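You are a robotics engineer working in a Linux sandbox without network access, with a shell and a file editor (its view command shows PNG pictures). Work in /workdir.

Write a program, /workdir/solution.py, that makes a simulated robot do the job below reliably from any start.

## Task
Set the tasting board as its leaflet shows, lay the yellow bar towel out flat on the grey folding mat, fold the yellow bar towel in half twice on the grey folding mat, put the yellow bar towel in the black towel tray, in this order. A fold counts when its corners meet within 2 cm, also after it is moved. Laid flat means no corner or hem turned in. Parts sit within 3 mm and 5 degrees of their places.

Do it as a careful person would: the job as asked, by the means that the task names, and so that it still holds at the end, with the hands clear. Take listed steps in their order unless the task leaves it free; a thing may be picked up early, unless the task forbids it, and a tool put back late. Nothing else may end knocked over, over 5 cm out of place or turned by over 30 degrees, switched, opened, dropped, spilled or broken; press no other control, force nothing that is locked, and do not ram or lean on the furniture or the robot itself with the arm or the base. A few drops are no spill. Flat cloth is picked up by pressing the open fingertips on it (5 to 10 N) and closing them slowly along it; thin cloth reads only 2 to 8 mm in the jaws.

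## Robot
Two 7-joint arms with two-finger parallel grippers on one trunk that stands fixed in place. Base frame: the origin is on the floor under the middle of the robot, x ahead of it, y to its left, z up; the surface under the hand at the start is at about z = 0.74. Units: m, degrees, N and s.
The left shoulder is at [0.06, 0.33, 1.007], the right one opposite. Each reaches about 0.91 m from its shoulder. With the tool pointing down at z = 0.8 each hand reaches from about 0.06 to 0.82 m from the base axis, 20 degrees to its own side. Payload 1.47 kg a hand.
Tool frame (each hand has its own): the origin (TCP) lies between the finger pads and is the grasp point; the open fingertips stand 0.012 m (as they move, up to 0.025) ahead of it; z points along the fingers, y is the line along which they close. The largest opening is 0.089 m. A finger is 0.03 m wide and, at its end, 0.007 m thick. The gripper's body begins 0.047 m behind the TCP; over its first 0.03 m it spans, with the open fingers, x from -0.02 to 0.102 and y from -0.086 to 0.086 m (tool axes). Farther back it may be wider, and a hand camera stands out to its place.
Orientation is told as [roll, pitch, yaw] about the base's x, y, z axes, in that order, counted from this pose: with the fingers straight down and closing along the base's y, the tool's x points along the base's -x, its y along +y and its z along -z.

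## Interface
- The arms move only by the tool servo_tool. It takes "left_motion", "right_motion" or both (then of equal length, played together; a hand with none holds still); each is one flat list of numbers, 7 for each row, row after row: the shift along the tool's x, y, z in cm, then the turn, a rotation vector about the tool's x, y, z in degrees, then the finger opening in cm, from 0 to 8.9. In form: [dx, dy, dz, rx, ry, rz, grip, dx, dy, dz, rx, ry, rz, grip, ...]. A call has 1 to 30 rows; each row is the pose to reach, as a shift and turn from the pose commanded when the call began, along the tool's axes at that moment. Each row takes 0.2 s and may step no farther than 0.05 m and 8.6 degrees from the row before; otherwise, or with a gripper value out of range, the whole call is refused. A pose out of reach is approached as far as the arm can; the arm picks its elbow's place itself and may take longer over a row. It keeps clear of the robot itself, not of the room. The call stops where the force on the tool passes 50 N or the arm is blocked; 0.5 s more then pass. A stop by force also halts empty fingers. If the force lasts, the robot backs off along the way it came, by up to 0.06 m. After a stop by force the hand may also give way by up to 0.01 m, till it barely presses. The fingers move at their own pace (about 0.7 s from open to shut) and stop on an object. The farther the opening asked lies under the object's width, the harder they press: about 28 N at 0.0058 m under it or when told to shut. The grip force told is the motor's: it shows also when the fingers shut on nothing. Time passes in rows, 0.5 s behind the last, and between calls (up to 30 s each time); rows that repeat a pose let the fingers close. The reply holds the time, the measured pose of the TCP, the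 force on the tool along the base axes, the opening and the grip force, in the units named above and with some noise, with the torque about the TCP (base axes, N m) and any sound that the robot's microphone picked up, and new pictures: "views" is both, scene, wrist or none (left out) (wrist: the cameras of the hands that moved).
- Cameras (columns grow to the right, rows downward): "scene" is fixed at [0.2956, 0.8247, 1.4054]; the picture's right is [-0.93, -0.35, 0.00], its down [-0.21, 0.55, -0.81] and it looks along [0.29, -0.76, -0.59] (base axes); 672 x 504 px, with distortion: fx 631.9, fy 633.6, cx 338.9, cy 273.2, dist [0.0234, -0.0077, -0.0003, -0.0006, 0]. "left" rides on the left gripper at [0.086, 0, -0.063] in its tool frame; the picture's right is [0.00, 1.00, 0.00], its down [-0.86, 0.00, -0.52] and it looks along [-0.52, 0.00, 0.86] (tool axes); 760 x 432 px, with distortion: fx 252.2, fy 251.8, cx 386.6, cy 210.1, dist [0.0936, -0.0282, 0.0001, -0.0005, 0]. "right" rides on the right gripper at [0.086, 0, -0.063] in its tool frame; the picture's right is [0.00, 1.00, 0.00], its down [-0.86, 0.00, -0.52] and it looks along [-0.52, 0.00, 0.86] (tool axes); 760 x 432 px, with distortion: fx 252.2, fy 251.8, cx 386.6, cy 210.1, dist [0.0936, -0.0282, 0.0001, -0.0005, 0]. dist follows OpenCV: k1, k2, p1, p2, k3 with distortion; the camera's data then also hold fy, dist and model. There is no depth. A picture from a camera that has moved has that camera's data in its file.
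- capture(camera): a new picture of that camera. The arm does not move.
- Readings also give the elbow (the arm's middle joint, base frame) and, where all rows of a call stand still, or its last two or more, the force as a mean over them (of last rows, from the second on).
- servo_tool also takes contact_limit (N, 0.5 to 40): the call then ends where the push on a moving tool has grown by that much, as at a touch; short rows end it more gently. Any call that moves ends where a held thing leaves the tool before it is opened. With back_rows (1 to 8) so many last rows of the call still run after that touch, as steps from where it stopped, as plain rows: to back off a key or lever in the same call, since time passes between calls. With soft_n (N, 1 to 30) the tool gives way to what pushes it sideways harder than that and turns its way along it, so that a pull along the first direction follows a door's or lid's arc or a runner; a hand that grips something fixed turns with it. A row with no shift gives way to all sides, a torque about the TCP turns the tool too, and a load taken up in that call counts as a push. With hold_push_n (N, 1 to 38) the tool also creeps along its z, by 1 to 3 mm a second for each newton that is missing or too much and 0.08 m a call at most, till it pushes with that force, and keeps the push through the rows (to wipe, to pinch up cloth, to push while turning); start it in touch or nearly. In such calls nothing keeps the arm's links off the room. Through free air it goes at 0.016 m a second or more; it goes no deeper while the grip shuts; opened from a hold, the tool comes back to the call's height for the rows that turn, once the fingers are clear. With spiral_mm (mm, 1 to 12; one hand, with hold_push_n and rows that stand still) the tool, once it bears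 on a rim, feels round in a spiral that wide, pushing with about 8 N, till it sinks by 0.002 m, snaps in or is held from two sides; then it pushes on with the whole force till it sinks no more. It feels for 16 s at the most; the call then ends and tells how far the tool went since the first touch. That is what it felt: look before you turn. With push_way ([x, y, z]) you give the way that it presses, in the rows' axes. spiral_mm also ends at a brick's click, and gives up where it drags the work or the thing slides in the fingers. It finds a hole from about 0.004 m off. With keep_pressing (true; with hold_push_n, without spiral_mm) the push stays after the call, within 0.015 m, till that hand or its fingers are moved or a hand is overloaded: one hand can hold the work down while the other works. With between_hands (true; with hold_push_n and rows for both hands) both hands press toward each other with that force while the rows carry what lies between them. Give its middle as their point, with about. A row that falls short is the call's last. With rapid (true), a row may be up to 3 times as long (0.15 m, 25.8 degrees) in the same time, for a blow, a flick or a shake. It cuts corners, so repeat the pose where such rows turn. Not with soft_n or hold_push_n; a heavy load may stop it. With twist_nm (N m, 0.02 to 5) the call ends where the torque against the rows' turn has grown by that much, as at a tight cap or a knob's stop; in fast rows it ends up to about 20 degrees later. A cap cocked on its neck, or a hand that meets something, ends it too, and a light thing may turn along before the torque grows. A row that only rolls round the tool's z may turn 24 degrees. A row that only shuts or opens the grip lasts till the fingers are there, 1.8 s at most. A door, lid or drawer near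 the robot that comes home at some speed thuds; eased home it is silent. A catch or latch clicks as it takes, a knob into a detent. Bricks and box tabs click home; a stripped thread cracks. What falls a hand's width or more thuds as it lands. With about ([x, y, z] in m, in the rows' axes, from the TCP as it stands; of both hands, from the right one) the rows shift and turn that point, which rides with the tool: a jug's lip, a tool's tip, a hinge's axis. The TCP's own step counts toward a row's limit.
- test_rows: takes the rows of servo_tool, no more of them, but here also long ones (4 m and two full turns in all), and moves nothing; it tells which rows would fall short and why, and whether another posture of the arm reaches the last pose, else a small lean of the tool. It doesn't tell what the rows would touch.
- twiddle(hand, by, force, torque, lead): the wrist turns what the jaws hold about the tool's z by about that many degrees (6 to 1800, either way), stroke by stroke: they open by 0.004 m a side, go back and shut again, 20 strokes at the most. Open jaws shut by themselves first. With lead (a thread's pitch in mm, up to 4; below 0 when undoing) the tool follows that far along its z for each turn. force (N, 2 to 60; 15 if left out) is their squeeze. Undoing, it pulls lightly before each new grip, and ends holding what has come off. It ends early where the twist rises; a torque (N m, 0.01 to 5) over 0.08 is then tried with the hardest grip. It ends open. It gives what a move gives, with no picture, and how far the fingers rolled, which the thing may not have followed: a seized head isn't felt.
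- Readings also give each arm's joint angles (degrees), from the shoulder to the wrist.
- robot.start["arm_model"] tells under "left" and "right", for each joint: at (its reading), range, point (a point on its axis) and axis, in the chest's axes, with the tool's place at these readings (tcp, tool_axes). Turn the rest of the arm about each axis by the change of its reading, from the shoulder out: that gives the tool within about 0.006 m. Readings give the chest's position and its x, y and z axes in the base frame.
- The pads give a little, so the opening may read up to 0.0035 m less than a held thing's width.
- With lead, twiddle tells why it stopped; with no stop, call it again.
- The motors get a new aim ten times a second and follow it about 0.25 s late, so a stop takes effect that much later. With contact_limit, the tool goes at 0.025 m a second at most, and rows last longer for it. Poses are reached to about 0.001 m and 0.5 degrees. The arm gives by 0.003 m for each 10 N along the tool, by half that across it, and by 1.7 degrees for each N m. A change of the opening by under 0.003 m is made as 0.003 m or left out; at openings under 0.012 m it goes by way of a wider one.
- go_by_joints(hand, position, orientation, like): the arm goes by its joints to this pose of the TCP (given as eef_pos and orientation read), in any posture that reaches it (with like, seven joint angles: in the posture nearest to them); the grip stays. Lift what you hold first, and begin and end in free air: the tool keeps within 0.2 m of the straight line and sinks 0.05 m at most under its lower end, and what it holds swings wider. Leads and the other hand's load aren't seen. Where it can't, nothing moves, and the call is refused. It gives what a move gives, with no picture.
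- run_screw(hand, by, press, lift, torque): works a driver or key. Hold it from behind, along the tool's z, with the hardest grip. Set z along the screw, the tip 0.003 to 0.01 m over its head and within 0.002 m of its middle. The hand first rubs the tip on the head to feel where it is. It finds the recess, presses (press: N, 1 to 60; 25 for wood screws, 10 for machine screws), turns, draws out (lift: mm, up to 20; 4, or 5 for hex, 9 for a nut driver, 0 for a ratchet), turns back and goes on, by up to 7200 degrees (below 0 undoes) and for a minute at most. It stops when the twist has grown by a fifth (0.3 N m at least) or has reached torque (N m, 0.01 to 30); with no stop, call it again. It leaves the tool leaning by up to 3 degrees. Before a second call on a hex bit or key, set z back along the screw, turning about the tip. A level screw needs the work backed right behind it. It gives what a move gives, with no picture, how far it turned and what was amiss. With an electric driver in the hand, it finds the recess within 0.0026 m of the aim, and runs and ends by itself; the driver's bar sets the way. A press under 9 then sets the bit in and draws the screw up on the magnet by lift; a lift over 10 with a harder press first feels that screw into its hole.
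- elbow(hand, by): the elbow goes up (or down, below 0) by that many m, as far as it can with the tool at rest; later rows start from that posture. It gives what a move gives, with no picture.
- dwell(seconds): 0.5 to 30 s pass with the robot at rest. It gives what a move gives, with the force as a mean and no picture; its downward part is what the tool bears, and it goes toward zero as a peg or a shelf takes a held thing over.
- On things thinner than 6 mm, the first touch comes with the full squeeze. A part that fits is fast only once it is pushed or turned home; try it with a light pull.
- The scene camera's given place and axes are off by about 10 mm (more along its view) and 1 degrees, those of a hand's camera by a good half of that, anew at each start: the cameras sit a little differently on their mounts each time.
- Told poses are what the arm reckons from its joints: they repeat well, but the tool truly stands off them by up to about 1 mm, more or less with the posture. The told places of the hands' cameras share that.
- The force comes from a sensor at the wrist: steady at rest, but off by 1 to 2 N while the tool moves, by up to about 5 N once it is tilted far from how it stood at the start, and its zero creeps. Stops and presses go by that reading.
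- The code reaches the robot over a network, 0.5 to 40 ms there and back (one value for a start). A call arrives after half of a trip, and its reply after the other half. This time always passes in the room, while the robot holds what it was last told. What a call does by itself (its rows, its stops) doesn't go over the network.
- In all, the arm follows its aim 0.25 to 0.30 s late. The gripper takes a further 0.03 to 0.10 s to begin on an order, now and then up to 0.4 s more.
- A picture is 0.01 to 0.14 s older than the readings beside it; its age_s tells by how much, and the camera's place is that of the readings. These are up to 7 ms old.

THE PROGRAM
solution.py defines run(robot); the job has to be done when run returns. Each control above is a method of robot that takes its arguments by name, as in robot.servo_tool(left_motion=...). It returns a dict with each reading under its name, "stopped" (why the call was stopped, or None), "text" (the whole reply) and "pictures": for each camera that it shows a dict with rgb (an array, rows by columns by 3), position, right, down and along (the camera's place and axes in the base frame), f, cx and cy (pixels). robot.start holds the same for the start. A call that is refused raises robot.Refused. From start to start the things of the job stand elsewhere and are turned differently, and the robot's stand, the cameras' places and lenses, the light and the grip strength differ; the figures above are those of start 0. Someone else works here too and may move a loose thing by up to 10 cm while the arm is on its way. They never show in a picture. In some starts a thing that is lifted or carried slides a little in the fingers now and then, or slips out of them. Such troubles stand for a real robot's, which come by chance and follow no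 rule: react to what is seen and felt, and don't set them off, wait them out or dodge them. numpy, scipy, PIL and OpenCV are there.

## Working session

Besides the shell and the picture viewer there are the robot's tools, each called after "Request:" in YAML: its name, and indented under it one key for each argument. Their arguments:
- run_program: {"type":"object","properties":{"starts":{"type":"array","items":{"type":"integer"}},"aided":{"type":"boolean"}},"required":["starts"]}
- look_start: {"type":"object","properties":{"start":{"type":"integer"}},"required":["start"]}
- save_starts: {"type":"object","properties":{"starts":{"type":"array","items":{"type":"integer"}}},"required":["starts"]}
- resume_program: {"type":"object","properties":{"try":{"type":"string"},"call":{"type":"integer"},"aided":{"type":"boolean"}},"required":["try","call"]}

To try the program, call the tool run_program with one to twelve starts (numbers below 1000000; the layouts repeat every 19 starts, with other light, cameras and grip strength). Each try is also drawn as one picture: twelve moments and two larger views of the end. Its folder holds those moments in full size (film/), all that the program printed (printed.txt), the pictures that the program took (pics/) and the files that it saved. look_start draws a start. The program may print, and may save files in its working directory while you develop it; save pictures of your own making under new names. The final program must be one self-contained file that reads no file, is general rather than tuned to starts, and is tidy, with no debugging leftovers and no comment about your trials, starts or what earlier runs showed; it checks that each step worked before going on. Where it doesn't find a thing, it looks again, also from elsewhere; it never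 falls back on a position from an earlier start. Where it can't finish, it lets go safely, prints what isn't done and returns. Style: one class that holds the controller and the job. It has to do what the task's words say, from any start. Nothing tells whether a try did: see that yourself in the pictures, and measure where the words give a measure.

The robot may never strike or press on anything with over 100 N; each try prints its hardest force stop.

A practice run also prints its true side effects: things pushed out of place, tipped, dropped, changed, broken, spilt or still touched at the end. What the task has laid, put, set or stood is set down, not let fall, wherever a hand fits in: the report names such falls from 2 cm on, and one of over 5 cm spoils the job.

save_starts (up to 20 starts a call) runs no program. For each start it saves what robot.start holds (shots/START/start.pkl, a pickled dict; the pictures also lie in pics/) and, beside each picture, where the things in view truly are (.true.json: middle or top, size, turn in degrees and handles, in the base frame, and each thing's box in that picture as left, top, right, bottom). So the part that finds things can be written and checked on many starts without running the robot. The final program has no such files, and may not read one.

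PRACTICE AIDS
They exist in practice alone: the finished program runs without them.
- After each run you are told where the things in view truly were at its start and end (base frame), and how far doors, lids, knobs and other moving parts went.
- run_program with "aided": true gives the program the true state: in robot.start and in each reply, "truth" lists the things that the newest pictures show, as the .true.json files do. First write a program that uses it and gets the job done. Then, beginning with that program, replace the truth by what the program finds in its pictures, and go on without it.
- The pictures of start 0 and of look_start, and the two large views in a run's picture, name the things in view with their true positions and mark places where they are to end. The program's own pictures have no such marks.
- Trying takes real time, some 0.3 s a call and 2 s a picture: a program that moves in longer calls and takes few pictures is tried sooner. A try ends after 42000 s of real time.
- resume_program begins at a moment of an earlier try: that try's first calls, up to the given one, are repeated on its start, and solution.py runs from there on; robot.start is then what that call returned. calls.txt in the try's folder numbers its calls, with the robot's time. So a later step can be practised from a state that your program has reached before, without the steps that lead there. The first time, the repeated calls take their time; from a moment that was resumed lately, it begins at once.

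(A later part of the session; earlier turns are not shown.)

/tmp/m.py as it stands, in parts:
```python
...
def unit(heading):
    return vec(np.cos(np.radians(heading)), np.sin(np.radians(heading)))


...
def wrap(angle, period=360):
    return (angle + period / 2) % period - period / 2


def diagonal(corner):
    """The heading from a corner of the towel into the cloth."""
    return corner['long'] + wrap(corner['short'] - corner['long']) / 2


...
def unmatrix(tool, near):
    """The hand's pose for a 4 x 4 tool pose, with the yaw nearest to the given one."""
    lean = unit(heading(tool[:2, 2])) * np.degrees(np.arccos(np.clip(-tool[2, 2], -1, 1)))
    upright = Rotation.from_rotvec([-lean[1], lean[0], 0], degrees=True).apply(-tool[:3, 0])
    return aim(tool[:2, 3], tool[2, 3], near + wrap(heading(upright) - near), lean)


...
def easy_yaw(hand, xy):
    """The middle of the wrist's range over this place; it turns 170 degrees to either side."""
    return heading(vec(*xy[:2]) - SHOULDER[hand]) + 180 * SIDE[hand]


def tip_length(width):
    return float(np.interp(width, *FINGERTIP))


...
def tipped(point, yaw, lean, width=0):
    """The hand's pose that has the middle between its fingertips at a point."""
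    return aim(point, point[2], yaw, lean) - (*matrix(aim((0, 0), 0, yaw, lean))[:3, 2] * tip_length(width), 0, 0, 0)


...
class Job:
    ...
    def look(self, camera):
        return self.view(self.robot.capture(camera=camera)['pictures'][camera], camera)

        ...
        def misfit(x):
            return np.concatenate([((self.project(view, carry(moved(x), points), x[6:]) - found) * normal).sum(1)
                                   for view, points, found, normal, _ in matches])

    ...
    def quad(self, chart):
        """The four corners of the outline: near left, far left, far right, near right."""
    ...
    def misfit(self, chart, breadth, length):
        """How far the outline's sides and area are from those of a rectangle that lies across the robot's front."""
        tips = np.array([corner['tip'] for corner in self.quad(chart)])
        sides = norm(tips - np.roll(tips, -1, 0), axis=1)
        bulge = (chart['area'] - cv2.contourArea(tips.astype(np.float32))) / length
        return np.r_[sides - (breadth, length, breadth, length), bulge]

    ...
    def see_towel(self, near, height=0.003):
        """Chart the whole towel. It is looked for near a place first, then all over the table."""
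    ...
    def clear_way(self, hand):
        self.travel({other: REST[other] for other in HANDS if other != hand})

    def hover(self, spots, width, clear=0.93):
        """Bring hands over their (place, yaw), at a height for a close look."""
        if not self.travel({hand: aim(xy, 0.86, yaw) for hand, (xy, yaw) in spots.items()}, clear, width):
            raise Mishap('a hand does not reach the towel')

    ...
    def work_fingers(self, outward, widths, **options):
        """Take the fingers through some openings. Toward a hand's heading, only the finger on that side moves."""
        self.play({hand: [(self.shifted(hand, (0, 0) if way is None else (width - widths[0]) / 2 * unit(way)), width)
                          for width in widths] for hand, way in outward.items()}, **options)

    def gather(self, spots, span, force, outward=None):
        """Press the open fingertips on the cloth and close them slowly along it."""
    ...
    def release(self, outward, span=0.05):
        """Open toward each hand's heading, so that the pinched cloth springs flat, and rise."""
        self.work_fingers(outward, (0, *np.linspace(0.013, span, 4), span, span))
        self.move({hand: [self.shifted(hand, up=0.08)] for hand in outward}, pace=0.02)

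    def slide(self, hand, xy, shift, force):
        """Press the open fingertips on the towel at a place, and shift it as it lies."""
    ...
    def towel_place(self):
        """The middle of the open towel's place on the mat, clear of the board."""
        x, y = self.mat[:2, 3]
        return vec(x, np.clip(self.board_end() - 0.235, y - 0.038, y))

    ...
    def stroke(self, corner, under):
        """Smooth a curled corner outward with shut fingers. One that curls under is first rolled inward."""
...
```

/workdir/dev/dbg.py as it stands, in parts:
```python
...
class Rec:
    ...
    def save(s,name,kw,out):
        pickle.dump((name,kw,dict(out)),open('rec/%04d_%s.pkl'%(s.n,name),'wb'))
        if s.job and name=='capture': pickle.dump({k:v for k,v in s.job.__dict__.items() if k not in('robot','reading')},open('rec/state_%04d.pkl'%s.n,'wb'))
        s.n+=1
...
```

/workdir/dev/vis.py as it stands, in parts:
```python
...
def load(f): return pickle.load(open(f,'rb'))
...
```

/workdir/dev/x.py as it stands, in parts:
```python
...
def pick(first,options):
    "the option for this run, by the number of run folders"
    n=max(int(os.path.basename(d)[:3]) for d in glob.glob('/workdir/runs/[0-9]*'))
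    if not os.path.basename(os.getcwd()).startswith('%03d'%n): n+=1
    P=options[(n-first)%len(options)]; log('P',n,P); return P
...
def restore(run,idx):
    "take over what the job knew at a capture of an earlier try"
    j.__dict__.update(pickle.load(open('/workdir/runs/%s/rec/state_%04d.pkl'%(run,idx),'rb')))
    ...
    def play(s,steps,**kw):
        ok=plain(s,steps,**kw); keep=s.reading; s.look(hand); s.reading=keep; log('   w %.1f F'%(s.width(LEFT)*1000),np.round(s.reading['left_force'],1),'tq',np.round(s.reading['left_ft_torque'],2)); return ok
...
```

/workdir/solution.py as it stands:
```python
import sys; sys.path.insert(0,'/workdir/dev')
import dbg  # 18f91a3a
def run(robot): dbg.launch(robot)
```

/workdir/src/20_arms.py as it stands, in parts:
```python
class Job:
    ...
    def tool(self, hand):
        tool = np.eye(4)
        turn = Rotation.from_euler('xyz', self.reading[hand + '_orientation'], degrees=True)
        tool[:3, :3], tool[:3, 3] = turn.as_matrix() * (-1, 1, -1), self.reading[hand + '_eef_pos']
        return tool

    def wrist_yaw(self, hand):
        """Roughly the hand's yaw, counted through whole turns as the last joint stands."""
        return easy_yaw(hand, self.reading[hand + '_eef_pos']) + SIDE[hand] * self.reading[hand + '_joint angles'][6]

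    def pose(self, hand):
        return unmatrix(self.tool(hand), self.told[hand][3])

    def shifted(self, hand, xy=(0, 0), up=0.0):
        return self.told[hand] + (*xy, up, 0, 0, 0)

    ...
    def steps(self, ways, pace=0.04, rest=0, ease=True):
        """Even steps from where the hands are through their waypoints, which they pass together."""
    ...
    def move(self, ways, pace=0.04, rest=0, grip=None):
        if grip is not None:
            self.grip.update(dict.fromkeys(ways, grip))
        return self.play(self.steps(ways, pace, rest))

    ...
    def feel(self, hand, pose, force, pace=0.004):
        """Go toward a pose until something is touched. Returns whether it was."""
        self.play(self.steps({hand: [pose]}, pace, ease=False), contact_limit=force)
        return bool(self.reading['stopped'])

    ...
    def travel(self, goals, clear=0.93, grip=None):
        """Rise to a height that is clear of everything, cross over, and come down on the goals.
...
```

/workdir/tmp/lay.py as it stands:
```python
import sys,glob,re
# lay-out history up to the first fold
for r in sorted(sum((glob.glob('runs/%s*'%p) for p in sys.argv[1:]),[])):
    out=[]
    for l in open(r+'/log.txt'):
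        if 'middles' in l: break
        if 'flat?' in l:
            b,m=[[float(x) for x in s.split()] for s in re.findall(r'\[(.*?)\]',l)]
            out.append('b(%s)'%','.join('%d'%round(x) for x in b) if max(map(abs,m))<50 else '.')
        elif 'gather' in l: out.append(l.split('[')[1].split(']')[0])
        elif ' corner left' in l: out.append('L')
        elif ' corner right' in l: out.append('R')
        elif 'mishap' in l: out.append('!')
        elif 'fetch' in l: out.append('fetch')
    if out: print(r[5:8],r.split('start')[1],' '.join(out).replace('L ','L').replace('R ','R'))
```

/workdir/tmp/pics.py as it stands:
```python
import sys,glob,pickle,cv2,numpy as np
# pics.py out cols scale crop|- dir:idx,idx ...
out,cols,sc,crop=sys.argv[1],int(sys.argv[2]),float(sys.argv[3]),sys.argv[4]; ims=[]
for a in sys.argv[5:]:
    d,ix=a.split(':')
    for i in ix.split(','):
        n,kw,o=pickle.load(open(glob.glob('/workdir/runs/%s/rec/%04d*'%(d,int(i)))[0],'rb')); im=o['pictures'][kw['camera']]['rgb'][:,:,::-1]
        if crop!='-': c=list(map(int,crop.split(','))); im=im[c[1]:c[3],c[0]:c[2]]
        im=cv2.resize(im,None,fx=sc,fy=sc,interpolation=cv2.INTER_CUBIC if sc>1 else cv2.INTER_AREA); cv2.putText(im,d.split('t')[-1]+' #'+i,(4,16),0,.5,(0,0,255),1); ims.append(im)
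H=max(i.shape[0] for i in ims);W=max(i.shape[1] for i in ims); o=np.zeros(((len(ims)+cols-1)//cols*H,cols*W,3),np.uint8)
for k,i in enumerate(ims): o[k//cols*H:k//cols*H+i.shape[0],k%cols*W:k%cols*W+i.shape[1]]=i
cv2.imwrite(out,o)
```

View /workdir/tmp/a.png

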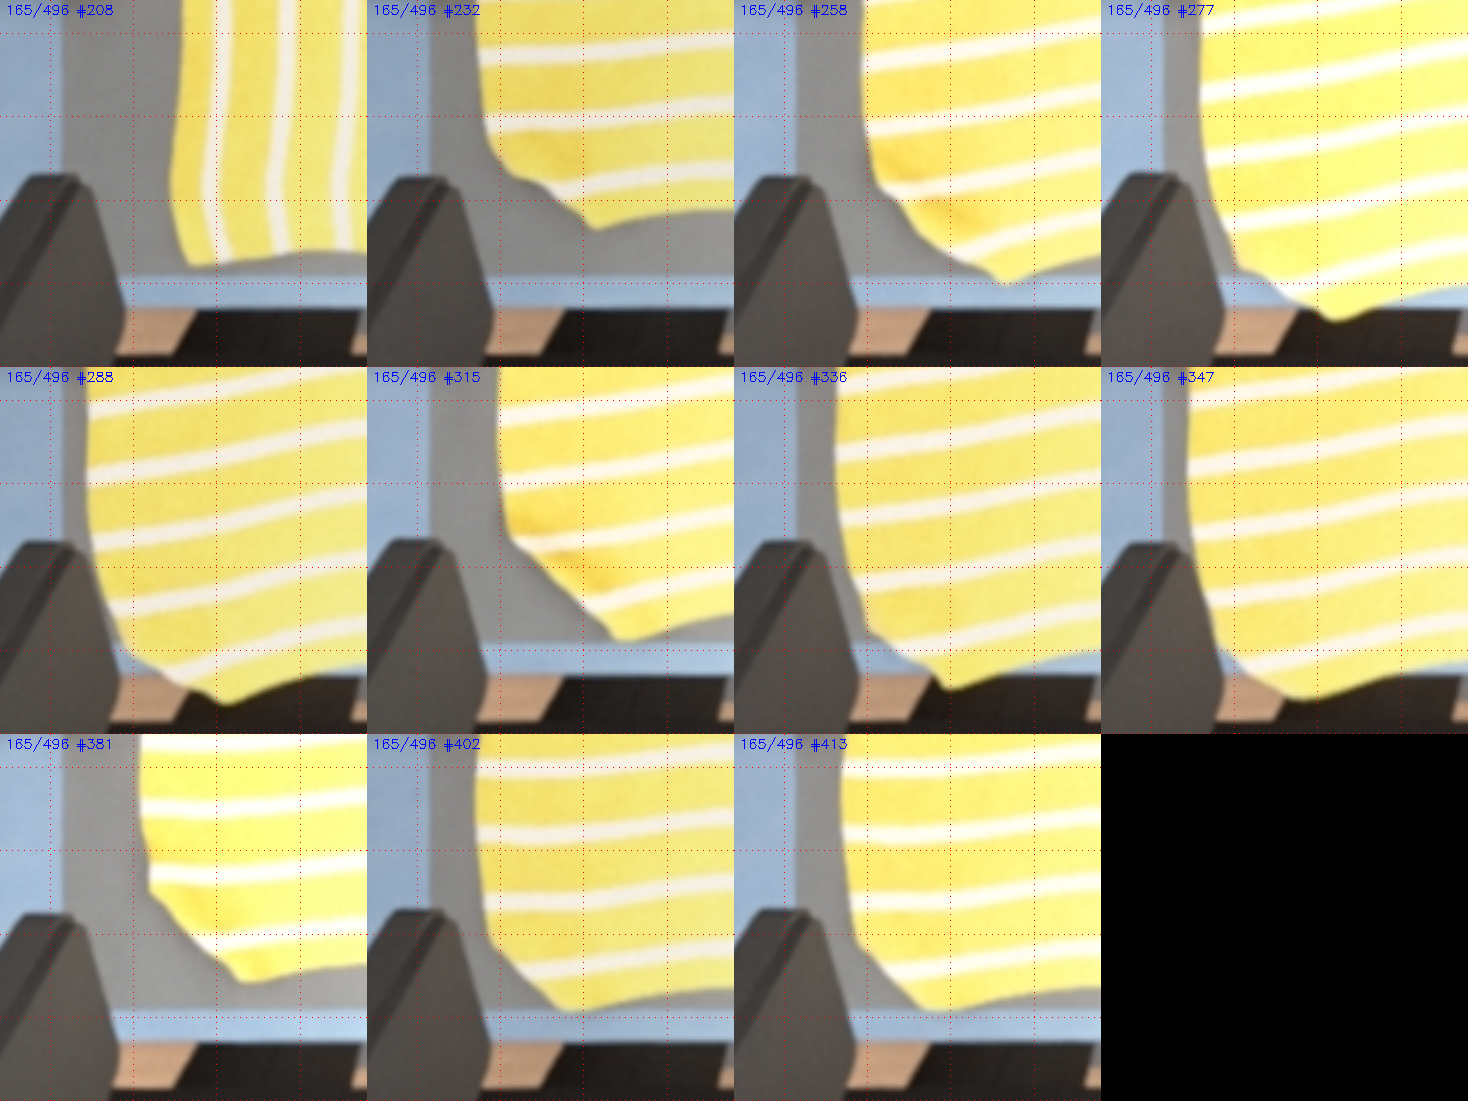

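```bash
cd /workdir; grep -n "^def \|^[A-Z]* *=" dev/x.py; sed -n '/^def restore/,/^def /p;/^def S(/,/^def /p;/^def pick/,/^def /p;/^def quick/,/^def /p' dev/x.py; cat tmp/x.sh; python tmp/lay.py 1[45] | cut -c1-170 | grep -v "^.\{0,12\}$" | awk '{print}' | grep "b([1-4][0-9]" | tail -n 30
```

```text
2:KNOWN={}
3:def T(tag='',cam='scene'):
11:def pick(first,options):
17:def restore(run,idx):
20:START=int(os.getcwd().split('start')[-1]) if 'start' in os.getcwd() else 0
21:def quick():
25:def S(tag,way):
34:def Z(tag):
39:def logged_tow():
52:def hemof(chart):
55:def second():
58:def filmed(hand=LEFT):
65:def cycle(nip=.06,off=0,roll2=19.5,rise=.007,height=.02,lean0=-5,drag=.015,force=10,thin=0,pull=.03):
96:FOLDED={466:307,473:305,463:290,465:324,462:294,457:322,461:326,464:329,469:304,451:302}
97:def stow_test(film=True):
103:def side(tip):
105:def pat(tip,inward,depth=.012,force=5,secs=0,to=None):
112:def creep(along,across,shift,secs,force):
def pick(first,options):
    "the option for this run, by the number of run folders"
    n=max(int(os.path.basename(d)[:3]) for d in glob.glob('/workdir/runs/[0-9]*'))
    if not os.path.basename(os.getcwd()).startswith('%03d'%n): n+=1
    P=options[(n-first)%len(options)]; log('P',n,P); return P
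import pickle
def restore(run,idx):
def restore(run,idx):
    "take over what the job knew at a capture of an earlier try"
    j.__dict__.update(pickle.load(open('/workdir/runs/%s/rec/state_%04d.pkl'%(run,idx),'rb')))
START=int(os.getcwd().split('start')[-1]) if 'start' in os.getcwd() else 0
def quick():
def quick():
    "to the flat towel, without setting the board"
    j.travel({RIGHT: REST[RIGHT]}); j.survey([]); Job.set_board=lambda s:s.survey([]); j.make_room(); j.find_tray(); j.calibrate_right()

def S(tag,way):
def S(tag,way):
    "top half's offset from the bottom half, along and to the left of a heading; and within halves"
    out=j.robot.r.capture(camera='scene'); j.robot.save('capture',{'camera':'scene'},out)
    for t in out['truth']: KNOWN[t['name']]=t
    c=np.array(KNOWN['yellow bar towel']['own_corners']); m=c.mean(0); R=np.c_[unit(way),unit(way+90)]
    r=(c-m)[:,:2]@R*1000
    tr=KNOWN.get('black towel tray',{}).get('centre',[0,0])
    log('#%d S %s'%(j.robot.n-1,tag),np.round(m*1000).astype(int),'al',np.round(r[:,0]).astype(int),'lat',np.round(r[:,1]).astype(int),'z',np.round((c[:,2]-TABLE)*1000).astype(int),'max',int(norm(c[:,None]-c,axis=2).max()*1000),'w %.1f %.1f'%(j.width(LEFT)*1000,j.width(RIGHT)*1000),'F',np.round(j.reading['left_force'],1),'tray',tr[:2])
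    return r
def Z(tag):
# x.sh < trial text : makes solution.py
cd /workdir; { printf "import sys; sys.path.insert(0,'/workdir/dev')\nimport dbg  # %s\nTEXT=r'''\n" "$(cat src/*.py dev/x.py | md5sum | cut -c1-8)"; cat; printf "'''\ndef run(robot): dbg.trial(robot,TEXT)\n"; } > solution.py
146 448 . . L2.2 R3.3 . R2.2 L3.0 b(20,1,6,3) b(6,0,3,3)
146 451 . L0.0 L6.0 R2.4 . R2.0 L2.4 b(6,2,8,2) R2.8 L6.8 b(25,3,9,2) b(32,3,1,3) R2.4 L2.4 b(21,1,-2,10) b(30,0,0,0) R2.0 L2.0 b(10,6,0,1) b(11,4,-2,3) b(16,5,0,1) L0.0 
146 455 . . L2.4 R3.2 . R1.9 L2.9 b(16,1,16,3) b(7,3,1,1) b(2,3,1,1)
146 456 . . L2.1 R2.8 . R2.1 L3.2 b(12,1,8,3) b(3,1,-2,3)
146 459 . L2.3 R3.2 . R2.1 L2.3 b(13,0,5,2) b(9,1,1,3) b(3,1,1,3)
148 451 . . L2.4 R2.4 . R2.4 L2.8 b(13,1,7,4) b(5,0,0,4)
148 457 . L2.4 R2.7 . R2.4 L2.7 b(20,3,6,4) b(8,1,2,3) b(3,1,1,3)
148 460 . . L1.9 R3.0 . R2.2 L3.3 b(22,3,6,3) b(18,1,1,2) b(17,1,1,3) L3.0 R1.5 R2.2 b(23,1,1,3) b(19,1,1,4) b(13,2,1,3) L1.5 L1.9 R3.3 b(2,10,1,7) b(3,3,1,-1)
148 461 . L2.4 R2.4 . R1.9 L2.9 b(12,3,6,0) b(4,2,1,1)
148 464 . . L2.1 R3.2 . R2.1 L2.3 b(12,1,8,1) b(11,1,0,1) b(1,1,1,1)
154 468 . L2.0 R2.5 . R2.0 L2.5 b(23,0,5,4) b(8,1,4,3) b(2,1,3,4)
154 474 . . L2.1 R3.1 . R2.1 L2.9 b(10,3,5,4) b(3,1,1,3)
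154 480 . L2.4 R2.4 . R2.4 L2.8 b(23,0,8,6) b(6,0,3,4)
154 481 . . L1.9 R2.4 . R1.9 L2.4 b(11,1,4,3) b(6,1,1,3) b(3,0,1,3)
154 486 . . L2.0 R3.2 . R2.4 L2.8 b(20,1,4,3) b(5,1,3,2)
154 489 . . L2.3 R2.3 . R2.0 L2.3 b(11,1,6,3) b(2,3,-1,3)
```

```bash
cd /workdir; cat >> dev/x.py <<'E'
def D(tag):
    out=j.robot.r.capture(camera='scene'); j.robot.save('capture',{'camera':'scene'},out)
    t=[t for t in out['truth'] if 'own_corners' in t and 'towel' in t['name']]
    if t: log('#%d D'%(j.robot.n-1),tag,np.round(np.array(t[0]['own_corners'])*1000).astype(int).tolist(),'top',int(t[0]['top_z']*1000),'hand',np.round(j.pose(LEFT)[:3]*1000))
def blunt(tag=''):
    chart=j.see_towel(j.towel_place()); q=j.quad(chart)
    log('BLUNT',tag,vec(*[c['blunt'] for c in q])*1000,j.misfit(chart,BREADTH,LENGTH)*1000,'tip',q[0]['tip']); return chart,q
def roll(corner,start=.02,dist=.06,force=3,back=True):
    inward=diagonal(corner); hand=LEFT
    yaw=easy_yaw(hand,corner['tip'])+wrap(inward+90-easy_yaw(hand,corner['tip']),180)
    f=lambda depth,up: tipped(vec(*corner['tip']+depth*unit(inward),TABLE+up),yaw,(0,0))
    j.travel({**REST,hand:f(start-.02,.06)},grip=0); j.go(hand,f(start-.02,.02),pace=.02); j.feel(hand,f(start,-.008),2)
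    up=j.told[hand][2]-f(0,0)[2]; D('down')
    j.play(j.steps({hand:[f(start+dist,up)]},pace=.005),hold_push_n=force); D('rolled'); j.look(LEFT)
    if back: j.play(j.steps({hand:[f(start-.005,up)]},pace=.005),hold_push_n=force); D('back')
    j.go(hand,j.shifted(hand,up=.06),pace=.02)
E
sh tmp/x.sh <<'E'
restore('165_start496',258)
chart,q=blunt('start')
roll(q[0],.025,.06)
chart,q=blunt('one')
if q[0]['blunt']>.015:
    roll(q[0],.015,.07,back=False); blunt('two')
E
```

```text
(no output)
```

Request:
resume_program:
  try: "165_start496"
  call: 258
  aided: true

```text
start 496: the program ran to its end; ended at 482 s after 24 calls; force stops 0; side effects: none; picture: runs/166_start496/film.png
truly, at the start (base frame, m): tasting board middle [0.488, 0.146, 0.752], turned -96.0 degrees; orange tasting cup middle [0.368, 0.069, 0.766], turned -131.0 degrees; orange name sign middle [0.263, 0.222, 0.78], turned -123.0 degrees; green tasting cup middle [0.342, 0.333, 0.766], turned 78.0 degrees; green name sign middle [0.269, 0.316, 0.78], turned -75.0 degrees; purple tasting cup middle [0.342, 0.199, 0.766], turned -59.0 degrees; purple name sign middle [0.36, 0.393, 0.78], turned 179.0 degrees; cocoa shaker middle [0.28, 0.079, 0.769], turned 144.0 degrees; yellow bar towel middle [0.654, -0.14, 0.744], its own corners [[0.624, 0.05, 0.741], [0.678, -0.093, 0.743], [0.664, -0.226, 0.744], [0.616, -0.016, 0.742]], 44% lying open; grey folding mat top [0.42, -0.2, 0.74], turned 90.0 degrees; black towel tray inside top [0.67, 0.255, 0.744], turned 90.0 degrees; black towel tray middle [0.67, 0.255, 0.752], turned -90.0 degrees
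truly, at the end (base frame, m): tasting board middle [0.488, 0.146, 0.752], turned -96.0 degrees; orange tasting cup middle [0.479, 0.236, 0.778], turned 173.0 degrees; orange name sign middle [0.534, 0.23, 0.789], turned 83.0 degrees; green tasting cup middle [0.472, 0.171, 0.778], turned -18.0 degrees; green name sign middle [0.527, 0.165, 0.789], turned -96.0 degrees; purple tasting cup middle [0.466, 0.105, 0.778], turned -135.0 degrees; purple name sign middle [0.52, 0.099, 0.789], turned 84.0 degrees; cocoa shaker middle [0.505, 0.039, 0.781], turned 98.0 degrees; yellow bar towel middle [0.404, -0.211, 0.743], its own corners [[0.286, -0.428, 0.741], [0.538, -0.391, 0.753], [0.51, 0.005, 0.741], [0.345, -0.098, 0.741]], 89% lying open; grey folding mat top [0.42, -0.2, 0.74], turned 90.0 degrees; black towel tray inside top [0.67, 0.255, 0.744], turned 90.0 degrees; short post middle [0.525, 0.725, 0.779], turned 90.0 degrees
```

```bash
cd /workdir; cut -c1-190 runs/166*/log.txt
```

```text
#2 look right [[286,-428,741],[538,-390,753],[510,6,741],[292,-50,741]] top 758 open 0.97 d 255 225 378 397 488 419
BLUNT start [38.918  2.04   8.439  2.694] [-32.355 -14.72   -1.758 -18.259  27.827] tip [ 0.277 -0.035]
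#6 D down [[286, -428, 741], [538, -390, 753], [510, 6, 741], [301, -60, 741]] top 754 hand [291. -46. 768.]
#8 D rolled [[286, -428, 741], [538, -391, 753], [508, 6, 741], [350, -103, 741]] top 773 hand [342. -90. 768.]
#9 look left [[286,-428,741],[538,-391,753],[508,6,741],[350,-103,741]] top 773 open 0.89 d 254 191 331 398 487 344
#11 D back [[286, -428, 741], [538, -391, 753], [509, 6, 741], [303, -62, 741]] top 754 hand [293. -47. 768.]
#14 look right [[286,-428,741],[538,-391,753],[509,6,741],[302,-62,741]] top 755 open 0.96 d 254 217 366 398 487 405
BLUNT one [33.183  2.042  7.688  3.453] [-48.803 -13.934  -2.622 -13.795  32.418] tip [ 0.292 -0.03 ]
#18 D down [[286, -428, 741], [538, -391, 753], [509, 6, 741], [303, -65, 741]] top 754 hand [296. -34. 767.]
#20 D rolled [[286, -428, 741], [538, -391, 753], [508, 5, 741], [356, -117, 742]] top 775 hand [357. -86. 767.]
#21 look left [[286,-428,741],[538,-391,753],[508,5,741],[356,-117,742]] top 775 open 0.86 d 254 194 318 397 486 329
#24 look right [[286,-428,741],[538,-391,753],[510,5,741],[345,-98,741]] top 773 open 0.89 d 254 194 335 397 487 351
BLUNT two [82.762  2.041  7.691  3.454] [-139.377  -14.938   -2.955   25.313   51.163] tip [ 0.381 -0.001]
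```

```bash
cd /workdir; cat >> dev/x.py <<'E'
def free(corner,across=True,extra=.025,lift=.05,span=.034,inw=.03):
    inward=diagonal(corner); hand=LEFT; u=unit(inward)
    easy=easy_yaw(hand,corner['tip']); yaw=easy+wrap(inward+(0 if across else 90)-easy,180)
    spot={hand:(corner['tip']+(corner['blunt']+extra)*u,yaw)}
    j.clear_way(hand); j.hover(spot,span); j.gather(spot,span,5); D('pinched')
    p=j.shifted(hand)
    j.go(hand,j.shifted(hand,.01*u,lift),pace=.012,rest=3); D('lifted'); j.look(LEFT)
    j.go(hand,p+(*inw*u,0,0,0,0),pace=.008,rest=1); D('lowered'); j.look(LEFT)
    j.go(hand,p,pace=.006,rest=1); D('back')
    j.release({hand:None if across else inward+180},span); D('released')
E
sh tmp/x.sh <<'E'
restore('165_start496',258)
P=pick(167,[dict(across=True),dict(across=False)])
chart,q=blunt('start')
free(q[0],**P)
chart,q=blunt('one')
if q[0]['blunt']<.02:
    j.stroke(q[0],True); blunt('stroked')
E
```

```text
(no output)
```

Request:
resume_program:
  try: "165_start496"
  call: 258
  aided: true

```text
start 496: the program ran to its end; ended at 467 s after 22 calls; force stops 0; side effects: none; picture: runs/167_start496/film.png
truly, at the start (base frame, m): tasting board middle [0.488, 0.146, 0.752], turned -96.0 degrees; orange tasting cup middle [0.368, 0.069, 0.766], turned -131.0 degrees; orange name sign middle [0.263, 0.222, 0.78], turned -123.0 degrees; green tasting cup middle [0.342, 0.333, 0.766], turned 78.0 degrees; green name sign middle [0.269, 0.316, 0.78], turned -75.0 degrees; purple tasting cup middle [0.342, 0.199, 0.766], turned -59.0 degrees; purple name sign middle [0.36, 0.393, 0.78], turned 179.0 degrees; cocoa shaker middle [0.28, 0.079, 0.769], turned 144.0 degrees; yellow bar towel middle [0.654, -0.14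, 0.744], its own corners [[0.624, 0.05, 0.741], [0.678, -0.093, 0.743], [0.664, -0.226, 0.744], [0.616, -0.016, 0.742]], 44% lying open; grey folding mat top [0.42, -0.2, 0.74], turned 90.0 degrees; black towel tray inside top [0.67, 0.255, 0.744], turned 90.0 degrees; black towel tray middle [0.67, 0.255, 0.752], turned -90.0 degrees
truly, at the end (base frame, m): tasting board middle [0.488, 0.146, 0.752], turned -96.0 degrees; orange tasting cup middle [0.479, 0.236, 0.778], turned 173.0 degrees; orange name sign middle [0.534, 0.23, 0.789], turned 83.0 degrees; green tasting cup middle [0.472, 0.171, 0.778], turned -18.0 degrees; green name sign middle [0.527, 0.165, 0.789], turned -96.0 degrees; purple tasting cup middle [0.466, 0.105, 0.778], turned -135.0 degrees; purple name sign middle [0.52, 0.099, 0.789], turned 84.0 degrees; cocoa shaker middle [0.505, 0.039, 0.781], turned 98.0 degrees; yellow bar towel middle [0.394, -0.199, 0.741], its own corners [[0.277, -0.417, 0.741], [0.534, -0.384, 0.753], [0.497, 0.014, 0.741], [0.291, -0.052, 0.742]], 96% lying open; grey folding mat top [0.42, -0.2, 0.74], turned 90.0 degrees; black towel tray inside top [0.67, 0.255, 0.744], turned 90.0 degrees; short post middle [0.525, 0.725, 0.779], turned 90.0 degrees
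```

Request:
resume_program:
  try: "165_start496"
  call: 258
  aided: true

```text
start 496: the program ran to its end; ended at 474 s after 22 calls; force stops 0; side effects: none; picture: runs/168_start496/film.png
truly, at the start (base frame, m): tasting board middle [0.488, 0.146, 0.752], turned -96.0 degrees; orange tasting cup middle [0.368, 0.069, 0.766], turned -131.0 degrees; orange name sign middle [0.263, 0.222, 0.78], turned -123.0 degrees; green tasting cup middle [0.342, 0.333, 0.766], turned 78.0 degrees; green name sign middle [0.269, 0.316, 0.78], turned -75.0 degrees; purple tasting cup middle [0.342, 0.199, 0.766], turned -59.0 degrees; purple name sign middle [0.36, 0.393, 0.78], turned 179.0 degrees; cocoa shaker middle [0.28, 0.079, 0.769], turned 144.0 degrees; yellow bar towel middle [0.654, -0.14, 0.744], its own corners [[0.624, 0.05, 0.741], [0.678, -0.093, 0.743], [0.664, -0.226, 0.744], [0.616, -0.016, 0.742]], 44% lying open; grey folding mat top [0.42, -0.2, 0.74], turned 90.0 degrees; black towel tray inside top [0.67, 0.255, 0.744], turned 90.0 degrees; black towel tray middle [0.67, 0.255, 0.752], turned -90.0 degrees
truly, at the end (base frame, m): tasting board middle [0.488, 0.146, 0.752], turned -96.0 degrees; orange tasting cup middle [0.479, 0.236, 0.778], turned 173.0 degrees; orange name sign middle [0.534, 0.23, 0.789], turned 83.0 degrees; green tasting cup middle [0.472, 0.171, 0.778], turned -18.0 degrees; green name sign middle [0.527, 0.165, 0.789], turned -96.0 degrees; purple tasting cup middle [0.466, 0.105, 0.778], turned -135.0 degrees; purple name sign middle [0.52, 0.099, 0.789], turned 84.0 degrees; cocoa shaker middle [0.505, 0.039, 0.781], turned 98.0 degrees; yellow bar towel middle [0.393, -0.199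, 0.741], its own corners [[0.282, -0.423, 0.741], [0.536, -0.381, 0.753], [0.497, 0.017, 0.741], [0.309, -0.08, 0.741]], 97% lying open; grey folding mat top [0.42, -0.2, 0.74], turned 90.0 degrees; black towel tray inside top [0.67, 0.255, 0.744], turned 90.0 degrees; short post middle [0.525, 0.725, 0.779], turned 90.0 degrees
```

```bash
cd /workdir; for r in runs/16[789]*; do echo $r; grep -v " look " $r/log.txt | cut -c1-170; done
```

```text
runs/167_start496
P 167 {'across': True}
BLUNT start [38.918  2.04   8.439  2.04 ] [-33.489 -15.068  -1.007 -18.02   27.662] tip [ 0.278 -0.034]
  t450 gather [0.0]
#9 D pinched [[277, -417, 741], [534, -384, 753], [497, 14, 741], [291, -52, 742]] top 761 hand [327. -74. 772.]
#11 D lifted [[277, -417, 741], [534, -384, 753], [497, 14, 741], [291, -52, 742]] top 761 hand [335. -81. 821.]
#14 D lowered [[277, -417, 741], [534, -384, 753], [497, 14, 741], [291, -52, 742]] top 761 hand [350. -94. 773.]
#17 D back [[277, -417, 741], [534, -384, 753], [497, 14, 741], [291, -52, 742]] top 761 hand [328. -75. 773.]
#20 D released [[277, -417, 741], [534, -384, 753], [497, 14, 741], [291, -52, 742]] top 761 hand [328. -75. 853.]
BLUNT one [42.497  3.449  7.029  3.449] [-39.59  -16.057   2.378 -25.56   28.942] tip [ 0.274 -0.031]
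runs/168_start496
P 168 {'across': False}
BLUNT start [38.918  2.04   8.439  2.04 ] [-33.489 -15.068  -1.007 -18.02   27.662] tip [ 0.278 -0.034]
  t456 gather [2.0]
#9 D pinched [[283, -424, 741], [536, -381, 753], [499, 15, 741], [293, -55, 741]] top 761 hand [327. -75. 772.]
#11 D lifted [[282, -423, 741], [536, -381, 753], [494, 16, 741], [345, -94, 741]] top 807 hand [335. -81. 822.]
#14 D lowered [[282, -423, 741], [536, -381, 753], [495, 16, 741], [341, -103, 741]] top 777 hand [350. -94. 773.]
#17 D back [[282, -423, 741], [536, -381, 753], [497, 17, 741], [327, -89, 741]] top 759 hand [327. -75. 773.]
#20 D released [[282, -423, 741], [536, -381, 753], [497, 17, 741], [309, -80, 741]] top 753 hand [315. -64. 853.]
BLUNT one [48.898  4.211  8.439  4.094] [-81.038 -16.961  -0.65    8.095  40.55 ] tip [ 0.312 -0.004]
```

```bash
cd /workdir; python tmp/pics.py tmp/a.png 3 2.2 330,150,560,330 168_start496:9,11,14,17,20; ls runs/165_start496/rec | sed -n '215,236p' | tr '\n' ' '
```

```text
0214_servo_tool.pkl 0215_servo_tool.pkl 0216_servo_tool.pkl 0217_servo_tool.pkl 0218_capture.pkl 0219_servo_tool.pkl 0220_servo_tool.pkl 0221_servo_tool.pkl 0222_servo_tool.pkl 0223_servo_tool.pkl 0224_servo_tool.pkl 0225_servo_tool.pkl 0226_servo_tool.pkl 0227_servo_tool.pkl 0228_servo_tool.pkl 0229_servo_tool.pkl 0230_servo_tool.pkl 0231_go_by_joints.pkl 0232_capture.pkl 0233_servo_tool.pkl 0234_capture.pkl 0235_servo_tool.pkl 
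```

View /workdir/tmp/a.png

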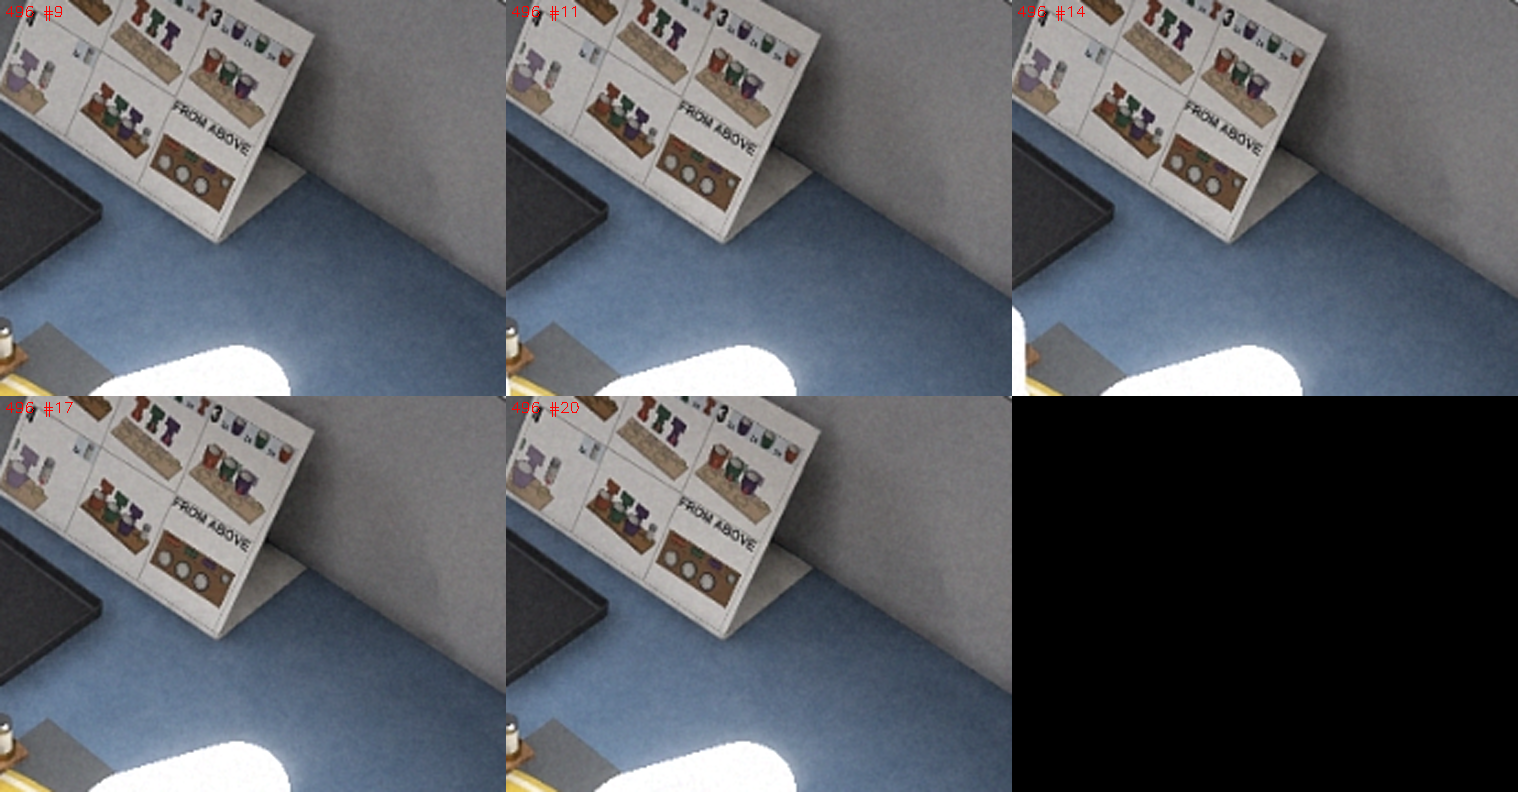

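```bash
cd /workdir; sed -n '222,231p' runs/165_start496/calls.txt | cut -c1-150; python - <<'E'
import pickle
for i in range(222,231):
    import glob
    n,kw,o=pickle.load(open(glob.glob('runs/165_start496/rec/%04d*'%i)[0],'rb'))
    print(i,n,{k:(len(v)//7 if isinstance(v,list) else v) for k,v in kw.items()},o['left_eef_pos'],o['left_width'],o['right_eef_pos'],o['right_width'])
E
sh tmp/x.sh <<'E'
restore('165_start496',258)
chart,q=blunt('start')
c=q[0]; tip=c['tip']
xy=tip+(c['blunt']+.06,-.02)
shift=vec(j.mat[0,3]-.19+.045-xy[0],0)
j.slide(LEFT,xy,shift,4); D('out'); blunt('out')
j.slide(LEFT,xy+shift+(.11,0),-shift,4); D('in')
chart,q=blunt('one')
E
```

```text
222 354.9 s servo_tool
223 361.1 s servo_tool
224 362.2 s servo_tool
225 363.3 s servo_tool
226 364.5 s servo_tool
227 368.6 s servo_tool
228 370.6 s servo_tool
229 372.7 s servo_tool
230 378.2 s servo_tool
231 379.8 s go_by_joints
222 servo_tool {'left_motion': 2} [0.6031, -0.0588, 0.7707] 0.0024 [0.2871, -0.0548, 0.7867] 0.002
223 servo_tool {'left_motion': 28, 'right_motion': 28} [0.6262, -0.0647, 1.0516] 0.0024 [0.6266, -0.3785, 1.0504] 0.002
224 servo_tool {'left_motion': 3, 'right_motion': 3} [0.6264, -0.0608, 1.0516] 0.0024 [0.6268, -0.3815, 1.0502] 0.002
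225 servo_tool {'left_motion': 3, 'right_motion': 3} [0.6263, -0.0576, 1.0515] 0.0024 [0.6268, -0.3842, 1.0502] 0.002
226 servo_tool {'left_motion': 3, 'right_motion': 3} [0.6263, -0.0549, 1.0512] 0.0024 [0.6269, -0.3867, 1.0503] 0.002
227 servo_tool {'left_motion': 18, 'right_motion': 18} [0.3117, -0.0559, 0.774] 0.0024 [0.3117, -0.3859, 0.7737] 0.002
228 servo_tool {'left_motion': 7, 'right_motion': 7} [0.2947, -0.0378, 0.7739] 0.0496 [0.2942, -0.4038, 0.7736] 0.0496
229 servo_tool {'left_motion': 8, 'right_motion': 8} [0.2936, -0.0382, 0.854] 0.0496 [0.2938, -0.4042, 0.8543] 0.0496
230 servo_tool {'left_motion': 25, 'right_motion': 25} [0.3, 0.4504, 1.0511] 0.0884 [0.4417, -0.1911, 1.1002] 0.0888
```

Request:
resume_program:
  try: "165_start496"
  call: 258
  aided: true

```text
start 496: the program ran to its end; ended at 479 s after 22 calls; force stops 0; side effects: none; picture: runs/169_start496/film.png
truly, at the start (base frame, m): tasting board middle [0.488, 0.146, 0.752], turned -96.0 degrees; orange tasting cup middle [0.368, 0.069, 0.766], turned -131.0 degrees; orange name sign middle [0.263, 0.222, 0.78], turned -123.0 degrees; green tasting cup middle [0.342, 0.333, 0.766], turned 78.0 degrees; green name sign middle [0.269, 0.316, 0.78], turned -75.0 degrees; purple tasting cup middle [0.342, 0.199, 0.766], turned -59.0 degrees; purple name sign middle [0.36, 0.393, 0.78], turned 179.0 degrees; cocoa shaker middle [0.28, 0.079, 0.769], turned 144.0 degrees; yellow bar towel middle [0.654, -0.14, 0.744], its own corners [[0.624, 0.05, 0.741], [0.678, -0.093, 0.743], [0.664, -0.226, 0.744], [0.616, -0.016, 0.742]], 44% lying open; grey folding mat top [0.42, -0.2, 0.74], turned 90.0 degrees; black towel tray inside top [0.67, 0.255, 0.744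], turned 90.0 degrees; black towel tray middle [0.67, 0.255, 0.752], turned -90.0 degrees
truly, at the end (base frame, m): tasting board middle [0.488, 0.146, 0.752], turned -96.0 degrees; orange tasting cup middle [0.479, 0.236, 0.778], turned 173.0 degrees; orange name sign middle [0.534, 0.23, 0.789], turned 83.0 degrees; green tasting cup middle [0.472, 0.171, 0.778], turned -18.0 degrees; green name sign middle [0.527, 0.165, 0.789], turned -96.0 degrees; purple tasting cup middle [0.466, 0.105, 0.778], turned -135.0 degrees; purple name sign middle [0.52, 0.099, 0.789], turned 84.0 degrees; cocoa shaker middle [0.505, 0.039, 0.781], turned 98.0 degrees; yellow bar towel middle [0.4, -0.174, 0.742], its own corners [[0.286, -0.395, 0.741], [0.541, -0.354, 0.753], [0.482, 0.04, 0.741], [0.25, 0.0, 0.749]], 96% lying open; grey folding mat top [0.42, -0.2, 0.74], turned 90.0 degrees; black towel tray inside top [0.67, 0.255, 0.744], turned 90.0 degrees; short post middle [0.525, 0.725, 0.779], turned 90.0 degrees
```

```bash
cd /workdir; cut -c1-170 runs/169*/log.txt
```

```text
#2 look right [[286,-428,741],[538,-390,753],[510,6,741],[292,-50,741]] top 758 open 0.97 d 255 225 378 397 488 419
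BLUNT start [38.918  2.04   8.439  2.04 ] [-33.489 -15.068  -1.007 -18.02   27.75 ] tip [ 0.278 -0.034]
#9 D out [[279, -437, 741], [515, -334, 753], [381, 39, 741], [235, -61, 661]] top 753 hand [276. -53. 842.]
#11 look right [[279,-437,741],[515,-334,753],[381,39,741],[235,-61,660]] top 753 open 0.91 d 257 194 387 396 486 401
BLUNT out [4.311 2.075 8.336 4.758] [-105.491  -15.801    0.949   18.758   28.387] tip [ 0.226 -0.009]
#18 D in [[286, -395, 741], [541, -354, 753], [482, 40, 741], [250, 0, 749]] top 769 hand [487. -54. 842.]
#20 look right [[286,-395,741],[541,-354,753],[482,40,741],[250,0,749]] top 769 open 0.96 d 258 235 396 398 477 458
#22 look right [[286,-395,741],[541,-354,753],[482,40,741],[250,0,749]] top 769 open 0.96 d 258 235 396 398 477 458
BLUNT one [4.21  5.62  8.439 4.095] [-18.718 -43.11    1.022 -13.189  20.088] tip [0.25  0.002]
```

```bash
cd /workdir; cat >> dev/x.py <<'E'
def holding(run,idx,yaws):
    restore(run,idx)
    for h in HANDS: j.told[h]=unmatrix(j.tool(h),yaws[h]); j.grip[h]=0
def rel(mode,up=0,lean=0,span=.04):
    out={h:135*SIDE[h] for h in HANDS}
    if mode=='high':
        j.move({h:[j.shifted(h,up=up)] for h in HANDS},pace=.01,rest=1); j.release(out)
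    if mode=='lean':
        def f(h,w):
            return tipped(P0[h]+w/2*vec(*unit(out[h])*unit(lean)[0],unit(lean)[1]),j.told[h][3],lean*unit(out[h]),w)
        P0={h:j.told[h][:3]-(0,0,tip_length(0)-up) for h in HANDS}
        j.move({h:[f(h,0)] for h in HANDS},rest=1)
        j.play({h:[(f(h,w),w) for w in (0,.013,.025,.04,.05,.05,.05)] for h in HANDS}); D('open')
        j.move({h:[j.shifted(h,up=.08)] for h in HANDS},pace=.02)
    if mode=='drag':
        for h in HANDS: j.feel(h,j.shifted(h,up=-.02),2)
        j.work_fingers({h:out[h]+180 for h in HANDS},(0,0,*np.linspace(.013,span,5),span),hold_push_n=3); D('open')
        j.play(j.steps({h:[j.shifted(h,(span-.005)*unit(out[h]))] for h in HANDS},pace=.005),hold_push_n=3); D('back')
        j.move({h:[j.shifted(h,up=.08)] for h in HANDS},pace=.02)
    D('released')
E
sh tmp/x.sh <<'E'
holding('165_start496',218,{LEFT:225,RIGHT:-45})
log(j.told, j.reading['left_joint angles'], j.reading['right_joint angles'])
for h in HANDS: j.told[h]=unmatrix(j.tool(h),j.wrist_yaw(h))
log(j.told)
D('held')
rel(**pick(170,[dict(mode='drag'),dict(mode='lean',lean=30,up=-.003),dict(mode='high',up=.012)]))
blunt('one')
E
```

```text
(no output)
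```

Request:
resume_program:
  try: "165_start496"
  call: 227
  aided: true

```text
start 496: the program ran to its end; ended at 386 s after 12 calls; force stops 0; side effects: none; picture: runs/170_start496/film.png
truly, at the start (base frame, m): tasting board middle [0.488, 0.146, 0.752], turned -96.0 degrees; orange tasting cup middle [0.368, 0.069, 0.766], turned -131.0 degrees; orange name sign middle [0.263, 0.222, 0.78], turned -123.0 degrees; green tasting cup middle [0.342, 0.333, 0.766], turned 78.0 degrees; green name sign middle [0.269, 0.316, 0.78], turned -75.0 degrees; purple tasting cup middle [0.342, 0.199, 0.766], turned -59.0 degrees; purple name sign middle [0.36, 0.393, 0.78], turned 179.0 degrees; cocoa shaker middle [0.28, 0.079, 0.769], turned 144.0 degrees; yellow bar towel middle [0.654, -0.14, 0.744], its own corners [[0.624, 0.05, 0.741], [0.678, -0.093, 0.743], [0.664, -0.226, 0.744], [0.616, -0.016, 0.742]], 44% lying open; grey folding mat top [0.42, -0.2, 0.74], turned 90.0 degrees; black towel tray inside top [0.67, 0.255, 0.744], turned 90.0 degrees; black towel tray middle [0.67, 0.255, 0.752], turned -90.0 degrees
truly, at the end (base frame, m): tasting board middle [0.488, 0.146, 0.752], turned -96.0 degrees; orange tasting cup middle [0.479, 0.236, 0.778], turned 173.0 degrees; orange name sign middle [0.534, 0.23, 0.789], turned 83.0 degrees; green tasting cup middle [0.472, 0.171, 0.778], turned -18.0 degrees; green name sign middle [0.527, 0.165, 0.789], turned -96.0 degrees; purple tasting cup middle [0.466, 0.105, 0.778], turned -135.0 degrees; purple name sign middle [0.52, 0.099, 0.789], turned 84.0 degrees; cocoa shaker middle [0.505, 0.039, 0.781], turned 98.0 degrees; yellow bar towel middle [0.424, -0.198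, 0.741], its own corners [[0.294, -0.414, 0.746], [0.546, -0.394, 0.753], [0.552, 0.004, 0.741], [0.307, -0.009, 0.743]], 99% lying open; grey folding mat top [0.42, -0.2, 0.74], turned 90.0 degrees; black towel tray inside top [0.67, 0.255, 0.744], turned 90.0 degrees; short post middle [0.525, 0.725, 0.779], turned 90.0 degrees
```

Request:
resume_program:
  try: "165_start496"
  call: 227
  aided: true

```text
start 496: the program ran to its end; ended at 383 s after 9 calls; force stops 0; side effects: none; picture: runs/171_start496/film.png
truly, at the start (base frame, m): tasting board middle [0.488, 0.146, 0.752], turned -96.0 degrees; orange tasting cup middle [0.368, 0.069, 0.766], turned -131.0 degrees; orange name sign middle [0.263, 0.222, 0.78], turned -123.0 degrees; green tasting cup middle [0.342, 0.333, 0.766], turned 78.0 degrees; green name sign middle [0.269, 0.316, 0.78], turned -75.0 degrees; purple tasting cup middle [0.342, 0.199, 0.766], turned -59.0 degrees; purple name sign middle [0.36, 0.393, 0.78], turned 179.0 degrees; cocoa shaker middle [0.28, 0.079, 0.769], turned 144.0 degrees; yellow bar towel middle [0.654, -0.14, 0.744], its own corners [[0.624, 0.05, 0.741], [0.678, -0.093, 0.743], [0.664, -0.226, 0.744], [0.616, -0.016, 0.742]], 44% lying open; grey folding mat top [0.42, -0.2, 0.74], turned 90.0 degrees; black towel tray inside top [0.67, 0.255, 0.744], turned 90.0 degrees; black towel tray middle [0.67, 0.255, 0.752], turned -90.0 degrees
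truly, at the end (base frame, m): tasting board middle [0.488, 0.146, 0.752], turned -96.0 degrees; orange tasting cup middle [0.479, 0.236, 0.778], turned 173.0 degrees; orange name sign middle [0.534, 0.23, 0.789], turned 83.0 degrees; green tasting cup middle [0.472, 0.171, 0.778], turned -18.0 degrees; green name sign middle [0.527, 0.165, 0.789], turned -96.0 degrees; purple tasting cup middle [0.466, 0.105, 0.778], turned -135.0 degrees; purple name sign middle [0.52, 0.099, 0.789], turned 84.0 degrees; cocoa shaker middle [0.505, 0.039, 0.781], turned 98.0 degrees; yellow bar towel middle [0.421, -0.197, 0.741], its own corners [[0.289, -0.408, 0.743], [0.543, -0.394, 0.753], [0.551, 0.003, 0.741], [0.315, -0.029, 0.741]], 98% lying open; grey folding mat top [0.42, -0.2, 0.74], turned 90.0 degrees; black towel tray inside top [0.67, 0.255, 0.744], turned 90.0 degrees; short post middle [0.525, 0.725, 0.779], turned 90.0 degrees
```

Request:
resume_program:
  try: "165_start496"
  call: 227
  aided: true

```text
start 496: the program ran to its end; ended at 382 s after 8 calls; force stops 0; side effects: none; picture: runs/172_start496/film.png
truly, at the start (base frame, m): tasting board middle [0.488, 0.146, 0.752], turned -96.0 degrees; orange tasting cup middle [0.368, 0.069, 0.766], turned -131.0 degrees; orange name sign middle [0.263, 0.222, 0.78], turned -123.0 degrees; green tasting cup middle [0.342, 0.333, 0.766], turned 78.0 degrees; green name sign middle [0.269, 0.316, 0.78], turned -75.0 degrees; purple tasting cup middle [0.342, 0.199, 0.766], turned -59.0 degrees; purple name sign middle [0.36, 0.393, 0.78], turned 179.0 degrees; cocoa shaker middle [0.28, 0.079, 0.769], turned 144.0 degrees; yellow bar towel middle [0.654, -0.14, 0.744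], its own corners [[0.624, 0.05, 0.741], [0.678, -0.093, 0.743], [0.664, -0.226, 0.744], [0.616, -0.016, 0.742]], 44% lying open; grey folding mat top [0.42, -0.2, 0.74], turned 90.0 degrees; black towel tray inside top [0.67, 0.255, 0.744], turned 90.0 degrees; black towel tray middle [0.67, 0.255, 0.752], turned -90.0 degrees
truly, at the end (base frame, m): tasting board middle [0.488, 0.146, 0.752], turned -96.0 degrees; orange tasting cup middle [0.479, 0.236, 0.778], turned 173.0 degrees; orange name sign middle [0.534, 0.23, 0.789], turned 83.0 degrees; green tasting cup middle [0.472, 0.171, 0.778], turned -18.0 degrees; green name sign middle [0.527, 0.165, 0.789], turned -96.0 degrees; purple tasting cup middle [0.466, 0.105, 0.778], turned -135.0 degrees; purple name sign middle [0.52, 0.099, 0.789], turned 84.0 degrees; cocoa shaker middle [0.505, 0.039, 0.781], turned 98.0 degrees; yellow bar towel middle [0.421, -0.197, 0.741], its own corners [[0.286, -0.41, 0.741], [0.545, -0.393, 0.753], [0.55, 0.004, 0.741], [0.314, -0.033, 0.741]], 99% lying open; grey folding mat top [0.42, -0.2, 0.74], turned 90.0 degrees; black towel tray inside top [0.67, 0.255, 0.744], turned 90.0 degrees; short post middle [0.525, 0.725, 0.779], turned 90.0 degrees
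```

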